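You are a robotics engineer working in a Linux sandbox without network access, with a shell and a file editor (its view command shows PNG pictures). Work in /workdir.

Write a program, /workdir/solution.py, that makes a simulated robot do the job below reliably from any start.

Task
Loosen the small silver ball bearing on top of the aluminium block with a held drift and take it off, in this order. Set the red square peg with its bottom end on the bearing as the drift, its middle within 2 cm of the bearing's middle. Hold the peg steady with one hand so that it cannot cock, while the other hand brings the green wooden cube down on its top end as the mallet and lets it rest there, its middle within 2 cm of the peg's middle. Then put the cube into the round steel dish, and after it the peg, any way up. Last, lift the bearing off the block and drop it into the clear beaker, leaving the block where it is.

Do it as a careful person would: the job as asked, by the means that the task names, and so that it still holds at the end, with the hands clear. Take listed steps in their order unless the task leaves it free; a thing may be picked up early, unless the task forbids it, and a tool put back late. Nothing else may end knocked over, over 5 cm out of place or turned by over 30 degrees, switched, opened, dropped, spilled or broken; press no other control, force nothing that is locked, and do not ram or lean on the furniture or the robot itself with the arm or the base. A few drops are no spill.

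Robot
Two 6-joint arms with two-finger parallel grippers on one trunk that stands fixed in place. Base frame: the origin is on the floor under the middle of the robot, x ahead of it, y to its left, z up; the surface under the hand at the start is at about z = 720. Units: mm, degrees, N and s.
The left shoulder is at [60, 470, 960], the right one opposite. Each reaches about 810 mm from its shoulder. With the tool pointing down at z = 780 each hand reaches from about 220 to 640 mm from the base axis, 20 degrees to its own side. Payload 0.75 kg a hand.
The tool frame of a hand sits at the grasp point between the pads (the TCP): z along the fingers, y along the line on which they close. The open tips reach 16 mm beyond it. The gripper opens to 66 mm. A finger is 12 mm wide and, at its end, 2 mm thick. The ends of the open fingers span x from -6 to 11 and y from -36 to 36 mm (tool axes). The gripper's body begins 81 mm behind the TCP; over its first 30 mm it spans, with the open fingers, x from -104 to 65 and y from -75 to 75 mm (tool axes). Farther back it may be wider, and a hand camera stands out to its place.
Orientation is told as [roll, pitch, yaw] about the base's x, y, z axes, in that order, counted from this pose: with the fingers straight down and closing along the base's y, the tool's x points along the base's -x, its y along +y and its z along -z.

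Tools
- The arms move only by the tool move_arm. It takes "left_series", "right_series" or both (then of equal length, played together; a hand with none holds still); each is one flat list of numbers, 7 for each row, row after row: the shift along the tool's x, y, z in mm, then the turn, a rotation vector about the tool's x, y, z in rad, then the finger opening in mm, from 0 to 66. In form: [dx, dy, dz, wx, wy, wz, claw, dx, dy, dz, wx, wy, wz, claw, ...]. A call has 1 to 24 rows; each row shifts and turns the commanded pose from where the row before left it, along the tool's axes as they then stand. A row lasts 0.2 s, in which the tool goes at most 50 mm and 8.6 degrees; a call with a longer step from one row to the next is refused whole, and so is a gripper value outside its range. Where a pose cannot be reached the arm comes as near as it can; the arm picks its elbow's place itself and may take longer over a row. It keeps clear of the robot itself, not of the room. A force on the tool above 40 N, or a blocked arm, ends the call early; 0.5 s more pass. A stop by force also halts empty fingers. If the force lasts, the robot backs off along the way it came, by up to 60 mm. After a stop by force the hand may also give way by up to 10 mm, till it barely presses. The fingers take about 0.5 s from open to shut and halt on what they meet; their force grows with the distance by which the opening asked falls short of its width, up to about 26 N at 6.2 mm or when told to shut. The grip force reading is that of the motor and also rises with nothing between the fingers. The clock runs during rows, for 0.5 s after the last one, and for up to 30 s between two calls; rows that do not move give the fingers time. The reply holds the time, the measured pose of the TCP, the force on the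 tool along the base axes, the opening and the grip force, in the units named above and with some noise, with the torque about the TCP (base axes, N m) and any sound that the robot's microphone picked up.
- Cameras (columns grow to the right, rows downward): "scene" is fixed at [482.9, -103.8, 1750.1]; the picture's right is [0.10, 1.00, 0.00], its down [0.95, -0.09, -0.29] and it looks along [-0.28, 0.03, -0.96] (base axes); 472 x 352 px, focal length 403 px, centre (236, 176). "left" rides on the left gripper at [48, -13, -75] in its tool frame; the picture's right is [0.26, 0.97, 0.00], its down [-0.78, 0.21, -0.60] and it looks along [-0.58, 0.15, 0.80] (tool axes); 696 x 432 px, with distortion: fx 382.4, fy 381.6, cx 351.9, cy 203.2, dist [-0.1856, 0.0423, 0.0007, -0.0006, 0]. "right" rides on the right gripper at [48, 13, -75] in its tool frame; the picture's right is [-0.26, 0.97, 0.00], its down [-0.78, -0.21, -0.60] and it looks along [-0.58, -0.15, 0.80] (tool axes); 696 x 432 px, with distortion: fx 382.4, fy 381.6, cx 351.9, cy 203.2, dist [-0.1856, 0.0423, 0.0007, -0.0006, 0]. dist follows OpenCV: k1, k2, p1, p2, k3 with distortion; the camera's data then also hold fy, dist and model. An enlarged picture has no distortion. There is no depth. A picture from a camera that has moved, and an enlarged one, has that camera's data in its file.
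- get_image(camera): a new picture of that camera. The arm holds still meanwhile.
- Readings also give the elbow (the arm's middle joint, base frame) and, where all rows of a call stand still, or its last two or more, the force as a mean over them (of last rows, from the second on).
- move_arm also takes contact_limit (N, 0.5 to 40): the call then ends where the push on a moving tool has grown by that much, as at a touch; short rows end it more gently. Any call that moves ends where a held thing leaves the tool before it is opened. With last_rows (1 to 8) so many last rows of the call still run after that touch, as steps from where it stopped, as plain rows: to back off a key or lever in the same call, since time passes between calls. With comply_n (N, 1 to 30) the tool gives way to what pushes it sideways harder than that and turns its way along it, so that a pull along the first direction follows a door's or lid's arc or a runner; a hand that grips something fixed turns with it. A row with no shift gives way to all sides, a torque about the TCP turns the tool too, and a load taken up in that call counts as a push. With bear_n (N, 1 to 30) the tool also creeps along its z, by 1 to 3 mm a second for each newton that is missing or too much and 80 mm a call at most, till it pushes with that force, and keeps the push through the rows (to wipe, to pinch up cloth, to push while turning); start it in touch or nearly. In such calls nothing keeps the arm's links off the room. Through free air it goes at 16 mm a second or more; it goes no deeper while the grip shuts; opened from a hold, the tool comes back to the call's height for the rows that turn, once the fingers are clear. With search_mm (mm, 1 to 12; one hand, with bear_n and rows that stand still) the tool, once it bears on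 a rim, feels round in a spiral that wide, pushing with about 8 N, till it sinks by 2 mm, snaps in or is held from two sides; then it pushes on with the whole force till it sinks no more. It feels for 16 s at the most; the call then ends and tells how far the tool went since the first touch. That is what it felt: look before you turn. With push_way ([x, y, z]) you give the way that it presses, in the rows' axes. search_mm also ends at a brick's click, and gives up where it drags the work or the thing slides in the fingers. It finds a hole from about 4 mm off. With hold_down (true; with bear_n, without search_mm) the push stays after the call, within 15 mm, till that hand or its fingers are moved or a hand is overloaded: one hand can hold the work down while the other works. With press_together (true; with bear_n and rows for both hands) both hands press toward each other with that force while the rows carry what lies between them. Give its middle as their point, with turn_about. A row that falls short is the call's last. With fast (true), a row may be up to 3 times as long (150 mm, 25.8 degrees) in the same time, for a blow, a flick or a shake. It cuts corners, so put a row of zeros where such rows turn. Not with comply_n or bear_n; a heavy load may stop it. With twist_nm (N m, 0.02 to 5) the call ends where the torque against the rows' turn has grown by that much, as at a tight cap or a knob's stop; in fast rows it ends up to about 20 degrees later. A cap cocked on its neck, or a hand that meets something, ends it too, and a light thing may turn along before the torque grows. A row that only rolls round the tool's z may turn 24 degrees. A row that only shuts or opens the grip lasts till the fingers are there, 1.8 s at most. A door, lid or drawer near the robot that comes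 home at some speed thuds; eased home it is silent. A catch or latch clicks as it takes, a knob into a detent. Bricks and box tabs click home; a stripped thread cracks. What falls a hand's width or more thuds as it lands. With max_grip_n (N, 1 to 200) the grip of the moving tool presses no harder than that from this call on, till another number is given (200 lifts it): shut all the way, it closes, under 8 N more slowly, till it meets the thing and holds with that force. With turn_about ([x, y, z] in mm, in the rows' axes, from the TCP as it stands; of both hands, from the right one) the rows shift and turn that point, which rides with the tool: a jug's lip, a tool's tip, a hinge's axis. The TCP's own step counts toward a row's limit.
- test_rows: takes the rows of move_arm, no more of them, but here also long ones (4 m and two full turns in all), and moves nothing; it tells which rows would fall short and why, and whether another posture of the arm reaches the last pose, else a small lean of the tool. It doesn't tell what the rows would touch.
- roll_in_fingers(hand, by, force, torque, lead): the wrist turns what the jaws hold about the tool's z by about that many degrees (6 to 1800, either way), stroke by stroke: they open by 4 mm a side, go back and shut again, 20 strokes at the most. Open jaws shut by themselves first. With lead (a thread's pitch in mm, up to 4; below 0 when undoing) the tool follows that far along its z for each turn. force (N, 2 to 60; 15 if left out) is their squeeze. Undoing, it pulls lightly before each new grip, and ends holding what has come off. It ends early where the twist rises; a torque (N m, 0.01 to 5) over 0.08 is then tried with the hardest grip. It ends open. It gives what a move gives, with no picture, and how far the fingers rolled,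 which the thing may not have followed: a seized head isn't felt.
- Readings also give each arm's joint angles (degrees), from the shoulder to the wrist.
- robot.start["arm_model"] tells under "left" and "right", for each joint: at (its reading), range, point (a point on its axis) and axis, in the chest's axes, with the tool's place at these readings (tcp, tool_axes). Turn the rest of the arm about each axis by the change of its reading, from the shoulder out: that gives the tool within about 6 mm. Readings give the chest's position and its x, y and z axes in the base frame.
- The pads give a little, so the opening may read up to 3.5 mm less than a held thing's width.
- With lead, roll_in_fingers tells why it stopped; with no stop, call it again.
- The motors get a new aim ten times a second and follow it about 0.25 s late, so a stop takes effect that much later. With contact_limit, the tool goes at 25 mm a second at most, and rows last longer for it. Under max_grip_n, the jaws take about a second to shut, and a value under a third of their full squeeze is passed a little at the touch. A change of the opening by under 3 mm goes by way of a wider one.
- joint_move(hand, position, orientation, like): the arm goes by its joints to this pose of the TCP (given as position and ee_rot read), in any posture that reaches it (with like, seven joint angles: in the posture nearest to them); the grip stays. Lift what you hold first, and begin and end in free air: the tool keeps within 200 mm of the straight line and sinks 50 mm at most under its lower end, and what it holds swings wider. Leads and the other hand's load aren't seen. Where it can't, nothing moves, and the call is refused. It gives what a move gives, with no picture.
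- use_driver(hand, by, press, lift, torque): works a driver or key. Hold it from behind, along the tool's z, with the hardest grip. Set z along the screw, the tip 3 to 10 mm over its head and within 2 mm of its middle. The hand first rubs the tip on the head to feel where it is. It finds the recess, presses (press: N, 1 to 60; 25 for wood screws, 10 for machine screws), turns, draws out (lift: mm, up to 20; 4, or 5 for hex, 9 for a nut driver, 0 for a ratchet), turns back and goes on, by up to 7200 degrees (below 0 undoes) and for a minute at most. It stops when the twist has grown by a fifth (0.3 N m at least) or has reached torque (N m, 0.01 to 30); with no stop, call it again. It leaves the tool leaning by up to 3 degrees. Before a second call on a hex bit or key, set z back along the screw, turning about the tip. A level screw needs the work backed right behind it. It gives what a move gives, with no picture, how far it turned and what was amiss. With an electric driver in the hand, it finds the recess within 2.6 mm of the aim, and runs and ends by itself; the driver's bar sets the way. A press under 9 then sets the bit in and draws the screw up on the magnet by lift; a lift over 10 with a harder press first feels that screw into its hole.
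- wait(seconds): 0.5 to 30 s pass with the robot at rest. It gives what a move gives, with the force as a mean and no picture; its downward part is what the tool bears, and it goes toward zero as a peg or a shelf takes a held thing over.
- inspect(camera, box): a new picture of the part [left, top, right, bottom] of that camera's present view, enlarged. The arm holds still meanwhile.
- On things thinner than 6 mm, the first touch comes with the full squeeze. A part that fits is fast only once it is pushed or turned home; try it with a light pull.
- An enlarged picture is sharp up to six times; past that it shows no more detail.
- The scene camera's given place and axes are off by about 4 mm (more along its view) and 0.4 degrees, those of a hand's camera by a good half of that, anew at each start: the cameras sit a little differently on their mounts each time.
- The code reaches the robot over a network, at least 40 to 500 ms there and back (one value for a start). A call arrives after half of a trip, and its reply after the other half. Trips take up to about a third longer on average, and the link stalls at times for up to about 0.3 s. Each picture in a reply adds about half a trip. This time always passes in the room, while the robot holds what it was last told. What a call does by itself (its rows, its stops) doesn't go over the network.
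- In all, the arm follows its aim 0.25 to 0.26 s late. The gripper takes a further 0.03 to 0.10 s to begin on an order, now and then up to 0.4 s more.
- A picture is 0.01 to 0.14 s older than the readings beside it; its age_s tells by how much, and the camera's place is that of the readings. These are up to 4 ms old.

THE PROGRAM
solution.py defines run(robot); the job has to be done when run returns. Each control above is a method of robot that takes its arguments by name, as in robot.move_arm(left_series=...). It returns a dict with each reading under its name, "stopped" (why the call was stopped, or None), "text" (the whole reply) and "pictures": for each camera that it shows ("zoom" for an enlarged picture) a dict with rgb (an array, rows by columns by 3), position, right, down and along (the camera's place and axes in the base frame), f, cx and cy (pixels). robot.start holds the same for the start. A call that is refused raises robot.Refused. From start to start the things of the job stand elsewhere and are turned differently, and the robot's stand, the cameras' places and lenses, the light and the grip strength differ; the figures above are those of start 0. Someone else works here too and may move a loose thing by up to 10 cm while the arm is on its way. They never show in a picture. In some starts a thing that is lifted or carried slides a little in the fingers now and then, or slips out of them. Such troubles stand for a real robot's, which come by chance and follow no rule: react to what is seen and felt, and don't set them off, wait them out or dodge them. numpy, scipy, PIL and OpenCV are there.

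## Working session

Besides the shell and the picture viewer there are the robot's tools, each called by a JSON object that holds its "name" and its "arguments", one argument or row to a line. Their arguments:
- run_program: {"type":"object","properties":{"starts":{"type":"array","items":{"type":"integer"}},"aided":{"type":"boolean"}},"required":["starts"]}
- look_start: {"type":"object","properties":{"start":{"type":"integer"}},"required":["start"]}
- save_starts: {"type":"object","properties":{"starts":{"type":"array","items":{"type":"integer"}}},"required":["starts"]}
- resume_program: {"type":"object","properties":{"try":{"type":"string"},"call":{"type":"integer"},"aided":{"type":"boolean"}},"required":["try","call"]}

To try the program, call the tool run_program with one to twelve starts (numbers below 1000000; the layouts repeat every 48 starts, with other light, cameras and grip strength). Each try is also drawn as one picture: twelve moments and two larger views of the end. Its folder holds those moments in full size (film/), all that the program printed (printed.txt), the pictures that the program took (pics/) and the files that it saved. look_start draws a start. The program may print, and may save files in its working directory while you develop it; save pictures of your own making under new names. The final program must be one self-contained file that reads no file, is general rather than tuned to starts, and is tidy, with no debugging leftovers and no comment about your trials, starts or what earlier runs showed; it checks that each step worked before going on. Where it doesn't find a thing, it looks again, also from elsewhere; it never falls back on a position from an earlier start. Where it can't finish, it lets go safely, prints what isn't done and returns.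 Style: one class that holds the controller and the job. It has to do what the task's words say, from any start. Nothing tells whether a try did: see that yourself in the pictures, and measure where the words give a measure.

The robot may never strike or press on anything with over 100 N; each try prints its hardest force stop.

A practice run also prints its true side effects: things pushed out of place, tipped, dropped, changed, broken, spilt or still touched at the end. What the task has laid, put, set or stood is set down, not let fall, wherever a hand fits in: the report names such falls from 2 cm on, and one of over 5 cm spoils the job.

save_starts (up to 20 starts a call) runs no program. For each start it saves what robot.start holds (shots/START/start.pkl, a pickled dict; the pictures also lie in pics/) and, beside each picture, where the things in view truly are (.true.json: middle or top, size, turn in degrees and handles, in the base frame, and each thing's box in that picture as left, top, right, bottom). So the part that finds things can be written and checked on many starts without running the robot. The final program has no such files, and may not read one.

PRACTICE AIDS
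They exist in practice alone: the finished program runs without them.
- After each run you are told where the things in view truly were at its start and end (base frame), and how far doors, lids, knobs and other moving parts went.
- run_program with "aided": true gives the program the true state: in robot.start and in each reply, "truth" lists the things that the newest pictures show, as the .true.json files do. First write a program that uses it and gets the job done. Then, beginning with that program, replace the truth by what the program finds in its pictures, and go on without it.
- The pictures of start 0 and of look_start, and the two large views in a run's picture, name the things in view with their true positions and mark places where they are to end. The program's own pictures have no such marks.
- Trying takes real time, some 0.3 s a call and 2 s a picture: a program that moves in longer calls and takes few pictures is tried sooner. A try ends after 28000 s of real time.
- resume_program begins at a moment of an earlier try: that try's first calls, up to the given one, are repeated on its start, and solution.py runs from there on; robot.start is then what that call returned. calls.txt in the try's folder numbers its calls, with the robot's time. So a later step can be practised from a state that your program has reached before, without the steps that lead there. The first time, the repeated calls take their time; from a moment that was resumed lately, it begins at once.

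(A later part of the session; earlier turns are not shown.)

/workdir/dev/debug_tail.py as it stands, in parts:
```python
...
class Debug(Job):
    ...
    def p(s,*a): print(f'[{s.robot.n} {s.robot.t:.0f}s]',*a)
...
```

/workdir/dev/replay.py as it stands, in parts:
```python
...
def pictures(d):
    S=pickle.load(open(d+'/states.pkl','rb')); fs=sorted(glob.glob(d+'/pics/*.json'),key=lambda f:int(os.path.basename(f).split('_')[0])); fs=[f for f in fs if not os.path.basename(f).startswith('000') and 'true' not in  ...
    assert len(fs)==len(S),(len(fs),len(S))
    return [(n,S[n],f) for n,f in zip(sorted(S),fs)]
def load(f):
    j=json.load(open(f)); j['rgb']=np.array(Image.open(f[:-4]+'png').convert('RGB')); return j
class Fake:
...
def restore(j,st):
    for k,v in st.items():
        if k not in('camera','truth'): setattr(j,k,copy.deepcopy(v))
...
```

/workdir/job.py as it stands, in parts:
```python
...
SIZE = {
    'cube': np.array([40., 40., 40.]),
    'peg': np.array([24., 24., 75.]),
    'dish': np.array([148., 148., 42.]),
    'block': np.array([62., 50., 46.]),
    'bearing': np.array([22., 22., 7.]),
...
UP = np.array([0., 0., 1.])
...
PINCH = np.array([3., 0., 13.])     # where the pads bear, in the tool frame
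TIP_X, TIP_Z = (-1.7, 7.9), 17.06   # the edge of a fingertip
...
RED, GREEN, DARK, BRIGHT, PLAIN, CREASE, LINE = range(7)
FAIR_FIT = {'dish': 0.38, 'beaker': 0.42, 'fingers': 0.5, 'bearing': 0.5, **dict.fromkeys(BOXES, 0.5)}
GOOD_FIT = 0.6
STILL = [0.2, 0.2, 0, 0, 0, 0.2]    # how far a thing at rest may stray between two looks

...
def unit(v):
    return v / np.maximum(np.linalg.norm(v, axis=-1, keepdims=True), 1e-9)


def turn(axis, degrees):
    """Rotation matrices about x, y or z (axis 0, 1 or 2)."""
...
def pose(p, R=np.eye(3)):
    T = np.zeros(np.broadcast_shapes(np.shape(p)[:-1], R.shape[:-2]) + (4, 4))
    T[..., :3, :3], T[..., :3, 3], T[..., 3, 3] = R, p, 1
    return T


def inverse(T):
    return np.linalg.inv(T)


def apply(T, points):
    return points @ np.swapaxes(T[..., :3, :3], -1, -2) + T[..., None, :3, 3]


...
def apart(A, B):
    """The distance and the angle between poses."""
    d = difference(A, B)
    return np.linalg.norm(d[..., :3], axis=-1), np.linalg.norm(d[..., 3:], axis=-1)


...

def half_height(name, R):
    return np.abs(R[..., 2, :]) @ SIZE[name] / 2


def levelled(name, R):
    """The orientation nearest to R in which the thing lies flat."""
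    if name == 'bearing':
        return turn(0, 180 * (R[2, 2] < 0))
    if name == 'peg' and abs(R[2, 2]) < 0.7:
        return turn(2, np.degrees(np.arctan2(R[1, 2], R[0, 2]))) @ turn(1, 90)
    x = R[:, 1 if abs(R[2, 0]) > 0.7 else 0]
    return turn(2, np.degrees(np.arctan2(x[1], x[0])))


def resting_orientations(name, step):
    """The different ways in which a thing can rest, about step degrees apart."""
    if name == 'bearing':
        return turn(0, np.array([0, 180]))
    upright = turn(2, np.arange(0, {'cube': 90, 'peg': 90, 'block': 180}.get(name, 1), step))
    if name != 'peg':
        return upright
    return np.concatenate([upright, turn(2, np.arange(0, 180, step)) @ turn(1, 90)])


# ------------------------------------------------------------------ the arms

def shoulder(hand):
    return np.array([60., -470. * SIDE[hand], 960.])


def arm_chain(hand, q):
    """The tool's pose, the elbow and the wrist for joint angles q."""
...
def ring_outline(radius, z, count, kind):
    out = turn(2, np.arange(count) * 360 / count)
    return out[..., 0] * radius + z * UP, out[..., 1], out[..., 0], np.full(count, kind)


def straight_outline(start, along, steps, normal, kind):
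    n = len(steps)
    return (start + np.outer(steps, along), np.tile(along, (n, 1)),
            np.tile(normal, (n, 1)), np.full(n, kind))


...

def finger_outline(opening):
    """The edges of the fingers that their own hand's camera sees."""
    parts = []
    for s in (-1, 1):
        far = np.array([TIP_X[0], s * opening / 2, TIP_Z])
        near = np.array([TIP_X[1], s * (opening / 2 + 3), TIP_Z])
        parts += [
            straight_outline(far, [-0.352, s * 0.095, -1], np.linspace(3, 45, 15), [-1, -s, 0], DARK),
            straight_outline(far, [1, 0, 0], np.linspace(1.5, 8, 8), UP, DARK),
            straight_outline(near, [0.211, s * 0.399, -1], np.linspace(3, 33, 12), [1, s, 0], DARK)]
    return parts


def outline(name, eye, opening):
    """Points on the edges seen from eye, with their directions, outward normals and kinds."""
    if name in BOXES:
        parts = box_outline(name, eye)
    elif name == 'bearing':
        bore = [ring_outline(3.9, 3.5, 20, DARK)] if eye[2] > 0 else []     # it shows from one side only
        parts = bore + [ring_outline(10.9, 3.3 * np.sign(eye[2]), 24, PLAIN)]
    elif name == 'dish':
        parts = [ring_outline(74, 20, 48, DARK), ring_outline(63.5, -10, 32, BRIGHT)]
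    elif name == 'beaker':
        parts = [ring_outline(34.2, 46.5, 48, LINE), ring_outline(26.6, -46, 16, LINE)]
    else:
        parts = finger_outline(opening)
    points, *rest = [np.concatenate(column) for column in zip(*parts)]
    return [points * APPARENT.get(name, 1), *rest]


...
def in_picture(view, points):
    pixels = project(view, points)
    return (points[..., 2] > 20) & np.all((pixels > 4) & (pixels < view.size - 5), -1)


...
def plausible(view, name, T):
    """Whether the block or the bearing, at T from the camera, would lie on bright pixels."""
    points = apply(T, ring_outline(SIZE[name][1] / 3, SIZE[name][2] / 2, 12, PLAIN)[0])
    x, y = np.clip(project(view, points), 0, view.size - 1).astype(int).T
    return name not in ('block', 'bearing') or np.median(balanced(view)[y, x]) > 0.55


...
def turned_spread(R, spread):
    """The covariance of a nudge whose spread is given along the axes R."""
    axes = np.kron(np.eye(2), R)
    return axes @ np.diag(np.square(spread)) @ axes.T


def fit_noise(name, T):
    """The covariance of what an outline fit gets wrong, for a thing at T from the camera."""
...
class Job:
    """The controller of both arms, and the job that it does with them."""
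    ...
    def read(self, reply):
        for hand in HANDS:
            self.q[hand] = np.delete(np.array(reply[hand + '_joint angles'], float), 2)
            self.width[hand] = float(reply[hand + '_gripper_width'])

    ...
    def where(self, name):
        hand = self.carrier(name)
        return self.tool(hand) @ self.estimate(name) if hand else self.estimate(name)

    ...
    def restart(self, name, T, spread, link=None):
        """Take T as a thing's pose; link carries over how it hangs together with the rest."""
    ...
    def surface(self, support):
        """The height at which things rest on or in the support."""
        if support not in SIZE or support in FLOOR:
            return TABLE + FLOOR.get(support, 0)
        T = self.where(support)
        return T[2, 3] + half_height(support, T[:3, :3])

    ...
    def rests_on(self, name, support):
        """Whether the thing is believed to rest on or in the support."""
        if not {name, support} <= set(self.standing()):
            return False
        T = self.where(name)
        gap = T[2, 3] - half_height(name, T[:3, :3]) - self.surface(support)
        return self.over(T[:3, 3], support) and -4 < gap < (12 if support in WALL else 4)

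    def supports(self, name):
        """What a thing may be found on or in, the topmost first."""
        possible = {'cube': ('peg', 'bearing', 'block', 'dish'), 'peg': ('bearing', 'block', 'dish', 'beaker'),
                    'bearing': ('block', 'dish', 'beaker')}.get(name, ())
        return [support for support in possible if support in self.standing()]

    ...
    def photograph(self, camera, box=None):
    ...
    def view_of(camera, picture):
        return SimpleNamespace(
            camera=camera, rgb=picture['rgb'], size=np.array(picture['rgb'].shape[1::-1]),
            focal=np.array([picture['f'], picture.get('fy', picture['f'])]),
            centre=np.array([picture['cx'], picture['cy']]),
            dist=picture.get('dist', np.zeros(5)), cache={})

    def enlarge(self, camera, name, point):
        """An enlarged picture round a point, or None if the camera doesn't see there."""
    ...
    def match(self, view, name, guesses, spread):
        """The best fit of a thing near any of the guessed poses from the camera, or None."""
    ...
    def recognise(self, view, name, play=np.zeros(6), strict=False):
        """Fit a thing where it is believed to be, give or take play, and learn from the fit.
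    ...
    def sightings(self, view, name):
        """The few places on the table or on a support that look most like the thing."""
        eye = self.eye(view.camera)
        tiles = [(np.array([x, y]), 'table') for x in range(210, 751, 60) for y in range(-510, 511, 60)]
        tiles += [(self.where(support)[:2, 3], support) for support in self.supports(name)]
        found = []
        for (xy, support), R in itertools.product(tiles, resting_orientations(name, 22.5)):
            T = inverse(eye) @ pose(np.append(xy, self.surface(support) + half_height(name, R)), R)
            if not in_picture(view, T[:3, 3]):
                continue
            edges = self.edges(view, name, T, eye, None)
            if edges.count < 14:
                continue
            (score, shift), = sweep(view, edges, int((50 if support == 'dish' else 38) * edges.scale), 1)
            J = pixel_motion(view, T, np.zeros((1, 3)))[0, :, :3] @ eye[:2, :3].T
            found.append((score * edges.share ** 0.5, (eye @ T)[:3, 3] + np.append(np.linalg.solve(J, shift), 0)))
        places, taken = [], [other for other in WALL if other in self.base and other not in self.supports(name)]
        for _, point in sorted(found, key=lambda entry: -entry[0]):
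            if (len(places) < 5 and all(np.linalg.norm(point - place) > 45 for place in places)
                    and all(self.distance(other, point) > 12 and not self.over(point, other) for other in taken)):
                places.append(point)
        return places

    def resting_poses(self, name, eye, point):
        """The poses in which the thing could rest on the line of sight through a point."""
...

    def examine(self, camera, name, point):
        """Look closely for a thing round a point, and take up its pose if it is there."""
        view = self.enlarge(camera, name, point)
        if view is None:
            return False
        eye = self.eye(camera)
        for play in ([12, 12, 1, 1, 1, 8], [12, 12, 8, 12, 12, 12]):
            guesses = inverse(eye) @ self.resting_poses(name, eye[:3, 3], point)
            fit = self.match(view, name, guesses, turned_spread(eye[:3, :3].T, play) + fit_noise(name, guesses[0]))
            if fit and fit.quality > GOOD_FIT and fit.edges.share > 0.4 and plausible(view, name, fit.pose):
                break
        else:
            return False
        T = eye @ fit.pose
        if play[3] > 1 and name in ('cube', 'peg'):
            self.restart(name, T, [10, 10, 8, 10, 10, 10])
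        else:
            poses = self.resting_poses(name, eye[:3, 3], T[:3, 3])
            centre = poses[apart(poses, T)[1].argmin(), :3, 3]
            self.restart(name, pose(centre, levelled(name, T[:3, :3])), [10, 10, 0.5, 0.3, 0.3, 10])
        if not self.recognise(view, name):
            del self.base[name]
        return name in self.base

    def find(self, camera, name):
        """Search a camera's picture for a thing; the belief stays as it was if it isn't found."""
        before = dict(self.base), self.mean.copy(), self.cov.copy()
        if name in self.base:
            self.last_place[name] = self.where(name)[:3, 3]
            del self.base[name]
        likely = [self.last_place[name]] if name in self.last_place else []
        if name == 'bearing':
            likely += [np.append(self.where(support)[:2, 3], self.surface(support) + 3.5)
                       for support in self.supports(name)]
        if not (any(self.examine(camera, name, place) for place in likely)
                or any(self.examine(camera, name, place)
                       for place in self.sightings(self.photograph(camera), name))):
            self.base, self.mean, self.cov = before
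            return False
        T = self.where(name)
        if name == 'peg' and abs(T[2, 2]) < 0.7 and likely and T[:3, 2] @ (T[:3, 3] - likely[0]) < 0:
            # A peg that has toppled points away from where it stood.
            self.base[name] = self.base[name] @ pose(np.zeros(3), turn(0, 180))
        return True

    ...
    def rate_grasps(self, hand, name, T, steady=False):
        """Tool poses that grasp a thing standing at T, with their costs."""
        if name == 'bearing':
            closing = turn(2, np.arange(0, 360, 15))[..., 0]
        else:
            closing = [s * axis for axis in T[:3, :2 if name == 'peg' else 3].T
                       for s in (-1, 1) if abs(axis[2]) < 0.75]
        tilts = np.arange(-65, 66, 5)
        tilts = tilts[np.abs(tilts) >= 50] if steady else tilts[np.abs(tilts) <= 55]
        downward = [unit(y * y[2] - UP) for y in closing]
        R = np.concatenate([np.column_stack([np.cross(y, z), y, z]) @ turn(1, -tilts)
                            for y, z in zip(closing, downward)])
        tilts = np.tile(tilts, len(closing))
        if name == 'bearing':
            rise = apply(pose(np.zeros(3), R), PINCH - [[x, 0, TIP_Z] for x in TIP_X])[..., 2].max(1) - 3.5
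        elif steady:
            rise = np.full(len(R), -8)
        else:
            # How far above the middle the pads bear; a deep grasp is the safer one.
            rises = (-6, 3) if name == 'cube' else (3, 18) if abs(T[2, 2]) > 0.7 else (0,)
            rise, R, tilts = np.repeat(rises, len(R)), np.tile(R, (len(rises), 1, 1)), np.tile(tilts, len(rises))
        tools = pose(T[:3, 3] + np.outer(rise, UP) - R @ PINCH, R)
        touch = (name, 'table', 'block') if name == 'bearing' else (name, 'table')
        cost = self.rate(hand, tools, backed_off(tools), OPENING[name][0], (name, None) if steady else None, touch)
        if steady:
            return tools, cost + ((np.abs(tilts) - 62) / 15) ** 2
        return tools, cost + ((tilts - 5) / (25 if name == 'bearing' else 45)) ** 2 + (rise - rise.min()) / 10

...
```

View /workdir/dev/m.png

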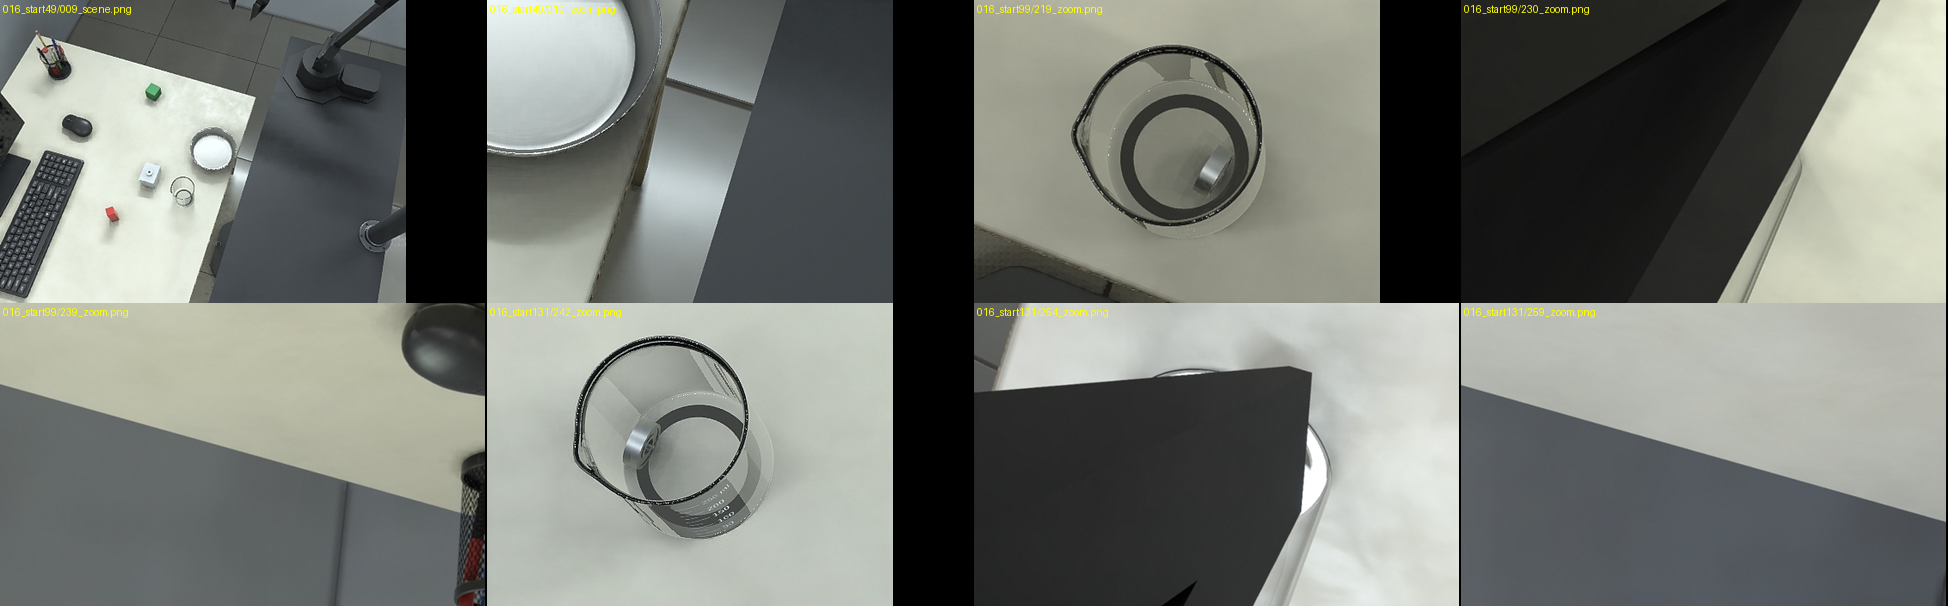

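```bash
cd /workdir && export OMP_NUM_THREADS=1 OPENBLAS_NUM_THREADS=1 && python3 - <<'E'
s=open('job.py').read()
def rep(a,b):
    global s
    assert s.count(a)==1,(s.count(a),a)
    s=s.replace(a,b)
def between(a,b,new):
    global s
    assert s.count(a)==1,a
    i=s.index(a); k=s.index(b,i); s=s[:i]+new+s[k:]
between("def half_height(name, R):","# ------------------------------------------------------------------ the arms",'''def half_height(name, R):
    return np.abs(R[..., 2, :]) @ SIZE[name] / 2


def lies(name, R):
    """Whether the peg is on its side, or the bearing on its edge."""
    return name in ('peg', 'bearing') and abs(R[2, 2]) < 0.7


def levelled(name, R):
    """The orientation nearest to R in which the thing can rest."""
    if lies(name, R):
        return turn(2, np.degrees(np.arctan2(R[1, 2], R[0, 2]))) @ turn(1, 90)
    if name == 'bearing':
        return turn(0, 180 * (R[2, 2] < 0))
    x = R[:, 1 if abs(R[2, 0]) > 0.7 else 0]
    return turn(2, np.degrees(np.arctan2(x[1], x[0])))


def resting_orientations(name, step):
    """The different ways in which a thing can rest, about step degrees apart."""
    if name == 'bearing':
        upright = turn(0, np.array([0, 180]))
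    else:
        upright = turn(2, np.arange(0, {'cube': 90, 'peg': 90, 'block': 180}.get(name, 1), step))
    if name not in ('peg', 'bearing'):
        return upright
    return np.concatenate([upright, turn(2, np.arange(0, 180, step)) @ turn(1, 90)])


''')
rep("def finger_outline(opening):",'''def bearing_outline(eye):
    """The bearing's near face, its bore if that is the open side, and its band if seen from aside."""
    sight, near = unit(eye), 3.3 * np.sign(eye[2])
    parts = [ring_outline(10.9, near, 24, PLAIN)]
    if sight[2] > 0.45:
        parts.append(ring_outline(3.9, 3.5, 20, DARK))
    if abs(sight[2]) < 0.45:
        far, across = ring_outline(10.9, -near, 24, PLAIN), unit(np.cross(UP, sight))
        parts[0][3][parts[0][2] @ sight > 0] = CREASE
        parts.append([column[far[2] @ sight > 0] for column in far])
        parts += [straight_outline(10.9 * s * across, UP, [-2, 0, 2], s * across, PLAIN) for s in (-1, 1)]
    return parts


def finger_outline(opening):''')
between("        bore = [ring_outline(3.9","    elif name == 'dish':","        parts = bearing_outline(eye)\n")
rep("""for x in range(210, 751, 60) for y in range(-510, 511, 60)]""","""for x in range(210, 691, 60) for y in range(-450, 451, 60)]""")
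rep("""            if not in_picture(view, T[:3, 3]):
                continue
            edges = self.edges(view, name, T, eye, None)""","""            if not in_picture(view, T[:3, 3]) or (eye[:3, :3] @ unit(T[:3, 3]))[2] > -0.55:
                continue
            edges = self.edges(view, name, T, eye, None)""")
between("    def examine(self, camera, name, point):","        T = self.where(name)\n        if name == 'peg' and abs",'''    def examine(self, camera, name, point):
        """The best fit of a thing in an enlarged picture round a point, or None."""
        view = self.enlarge(camera, name, point)
        if view is None:
            return None
        eye = self.eye(camera)
        guesses = inverse(eye) @ self.resting_poses(name, eye[:3, 3], point)
        for askew, play in enumerate(([12, 12, 1, 1, 1, 8], [12, 12, 8, 12, 12, 12])):
            fit = self.match(view, name, guesses, turned_spread(eye[:3, :3].T, play) + fit_noise(name, guesses[0]))
            if fit and fit.quality > GOOD_FIT and fit.edges.share > 0.4 and plausible(view, name, fit.pose):
                fit.view, fit.askew = view, askew
                return fit
        return None

    def adopt(self, name, fit):
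        """Take up the pose that a search has found."""
        eye = self.eye(fit.view.camera)
        T = eye @ fit.pose
        if fit.askew and name in ('cube', 'peg'):
            self.restart(name, T, [10, 10, 8, 10, 10, 10])
        else:
            poses = self.resting_poses(name, eye[:3, 3], T[:3, 3])
            R = levelled(name, T[:3, :3])
            centre = poses[np.abs(half_height(name, poses) - half_height(name, R)).argmin(), :3, 3]
            self.restart(name, pose(centre, R), [10, 10, 0.5, 0.3, 0.3, 10])
        return self.recognise(fit.view, name)

    def find(self, camera, name):
        """Search a camera's picture for a thing; the belief stays as it was if it isn't found."""
        before = dict(self.base), self.mean.copy(), self.cov.copy()
        if name in self.base:
            self.last_place[name] = self.where(name)[:3, 3]
            del self.base[name]
        likely = [self.last_place[name]] if name in self.last_place else []

        def places():
            yield from likely
            if name == 'bearing':
                for support in self.supports(name):
                    yield np.append(self.where(support)[:2, 3], self.surface(support) + 3.5)
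            yield from self.sightings(self.photograph(camera), name)

        fits = []
        for fit in filter(None, (self.examine(camera, name, place) for place in places())):
            fits.append(fit)
            if fit.quality > SURE_FIT:
                break
        if not fits or not self.adopt(name, max(fits, key=lambda fit: fit.quality)):
            self.base, self.mean, self.cov = before
            return False
''')
s=s.replace("half_height(name, poses) -","half_height(name, poses[:, :3, :3]) -")
rep("if name == 'peg' and abs(T[2, 2]) < 0.7 and likely and","if name == 'peg' and lies(name, T) and likely and")
rep("GOOD_FIT = 0.6\n","GOOD_FIT, SURE_FIT = 0.6, 0.75\n")
rep("""        if name == 'bearing':
            closing = turn(2, np.arange(0, 360, 15))[..., 0]
        else:
            closing = [s * axis for axis in T[:3, :2 if name == 'peg' else 3].T""","""        flat = name == 'bearing' and not lies(name, T)
        if flat:
            closing = turn(2, np.arange(0, 360, 15))[..., 0]
        else:
            closing = [s * axis for axis in T[:3, :3 if name == 'cube' else 2].T""")
rep("""        if name == 'bearing':
            rise = apply(pose(np.zeros(3), R), PINCH - [[x, 0, TIP_Z] for x in TIP_X])[..., 2].max(1) - 3.5
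""","""        if name == 'bearing':
            # The fingertips go down to what it rests on.
            rise = (apply(pose(np.zeros(3), R), PINCH - [[x, 0, TIP_Z] for x in TIP_X])[..., 2].max(1)
                    - half_height(name, T[:3, :3]))
""")
rep("""        flat = name == 'bearing' and not lies(name, T)
        if flat:
""","""        if name == 'bearing' and not lies(name, T):
""")
rep("(3, 18) if abs(T[2, 2]) > 0.7 else (0,)","(0,) if lies(name, T) else (3, 18)")
open('job.py','w').write(s)
E
cat > dev/tex.py <<'E'
from replay import *
for d,n in (('runs/016_start99',186),('runs/016_start131',208),('runs/015_start97',214),('runs/016_start59',195),('runs/016_start103',219),('runs/016_start140',193),('runs/015_start100',185),('runs/016_start131',209),('runs/016_start131',210),('runs/016_start131',211)):
    j=Job(Fake(d)); k,st,f=[p for p in pictures(d) if p[0]==n][0]; restore(j,st); view=j.view_of(st['camera'],load(f)); j.enlarge=lambda *a:view
    j.base.pop('bearing',None); e=j.eye(st['camera']); c=np.append((view.size/2-view.centre)/view.focal,1); r=e[:3,:3]@c; p=e[:3,3]+r*(727.5-e[2,3])/r[2]
    m=j.match; log=[]
    def mm(*a):
        r=m(*a); log.append(r and round(r.quality,2)); return r
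    j.match=mm
    fit=j.examine(st['camera'],'bearing',p)
    print(d,n,p,log,fit and (j.adopt('bearing',fit),j.where('bearing')[:3,3],j.where('bearing')[:3,2],j.rests_on('bearing','beaker')),st['truth'].get('bearing',{}).get('centre'))
E
python3 dev/tex.py
```

```text
runs/016_start99 186 [289.7 -44.  727.5] [np.float64(0.48), np.float64(0.48)] None [287.0, -64.0, 735.0]
runs/016_start131 208 [305.8 164.8 727.5] [np.float64(0.55), np.float64(0.54)] None [308.0, 185.0, 735.0]Traceback (most recent call last):
  File "/workdir/dev/tex.py", line 3, in <module>
    j=Job(Fake(d)); k,st,f=[p for p in pictures(d) if p[0]==n][0]; restore(j,st); view=j.view_of(st['camera'],load(f)); j.enlarge=lambda *a:view
                           ~~~~~~~~~~~~~~~~~~~~~~~~~~~~~~~~~~~^^^
IndexError: list index out of range
```

```bash
cd /workdir && export OMP_NUM_THREADS=1 OPENBLAS_NUM_THREADS=1 && cat > dev/tex.py <<'E'
from replay import *
ims=[]
for d,n in (('runs/016_start99',186),('runs/016_start131',208),('runs/015_start97',224),('runs/016_start59',195),('runs/016_start103',219),('runs/016_start140',193),('runs/015_start100',185),('runs/016_start131',209),('runs/016_start131',210),('runs/016_start131',211),('runs/016_start131',3+4),('runs/016_start99',6)):
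    j=Job(Fake(d)); k,st,f=[p for p in pictures(d) if p[0]==n][0]; 
    if n<10: st=[p for p in pictures(d) if p[0]>20][0][1]
    restore(j,st); view=j.view_of('scene',load(f)); j.enlarge=lambda *a:view
    j.base.pop('bearing',None); e=j.eye('scene'); c=np.append((view.size/2-view.centre)/view.focal,1); r=e[:3,:3]@c; p=e[:3,3]+r*(727.5-e[2,3])/r[2]
    m=j.match; log=[]
    def mm(*a):
        r=m(*a); log.append(r); return r
    j.match=mm
    fit=j.examine('scene','bearing',p)
    print(d,n,p,[r and float(round(r.quality,2)) for r in log],fit and (j.adopt('bearing',fit),j.where('bearing')[:3,3],j.where('bearing')[:3,2],j.rests_on('bearing','beaker')),st['truth'].get('bearing',{}).get('centre'))
    im=cv2.resize(view.rgb,None,fx=2,fy=2)
    if log[0]:
        for q,kd in zip(log[0].edges.pixels,log[0].edges.kinds): cv2.circle(im,tuple((q*2+.5).astype(int)),2,(255,0,0) if kd!=CREASE else (0,0,255),-1)
        c=(log[0].edges.pixels.mean(0)*2).astype(int); c=np.clip(c,150,np.array(im.shape[1::-1])-150); ims.append(im[c[1]-150:c[1]+150,c[0]-150:c[0]+150])
ims+=[ims[0]*0]*(-len(ims)%6)
cv2.imwrite('dev/m.png',np.vstack([np.hstack(ims[i:i+6]) for i in range(0,len(ims),6)])[...,::-1])
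E
python3 dev/tex.py
```

```text
runs/016_start99 186 [289.7 -44.  727.5] [0.48, 0.48] None [287.0, -64.0, 735.0]
runs/016_start131 208 [305.8 164.8 727.5] [0.55, 0.54] None [308.0, 185.0, 735.0]
runs/015_start97 224 [474.3  -8.  727.5] [0.37, 0.38] None [353.0, 32.0, 727.0]
runs/016_start59 195 [452.3 182.4 727.5] [0.89] (True, array([439.3, 193.4, 727.5]), array([-0.,  0.,  1.]), np.True_) [435.0, 194.0, 727.0]
runs/016_start103 219 [217.6 126.2 727.5] [0.82] (True, array([216.7, 122.5, 727.5]), array([0., 0., 1.]), np.True_) [214.0, 125.0, 727.0]
runs/016_start140 193 [390.5 105.6 727.5] [0.63] (True, array([388. , 109.4, 727.5]), array([ 0., -0., -1.]), np.True_) [387.0, 110.0, 727.0]
runs/015_start100 185 [283.  202.5 727.5] [0.69] (True, array([283.6, 200.5, 727.5]), array([-0., -0.,  1.]), np.True_) [283.0, 202.0, 727.0]
runs/016_start131 209 [ 486.4 -102.6  727.5] [0.58, 0.57] None [308.0, 185.0, 735.0]
runs/016_start131 210 [ 297.  -234.9  727.5] [None, None] None [308.0, 185.0, 735.0]
runs/016_start131 211 [303.5 164.6 727.5] [0.54, 0.53] None [308.0, 185.0, 735.0]
runs/016_start131 7 [321.1  -2.5 727.5] [0.04, 0.04] None [470.0, -100.0, 769.0]
runs/016_start99 6 [292.1 -40.8 727.5] [0.48, 0.5] None [470.0, -100.0, 769.0]
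```

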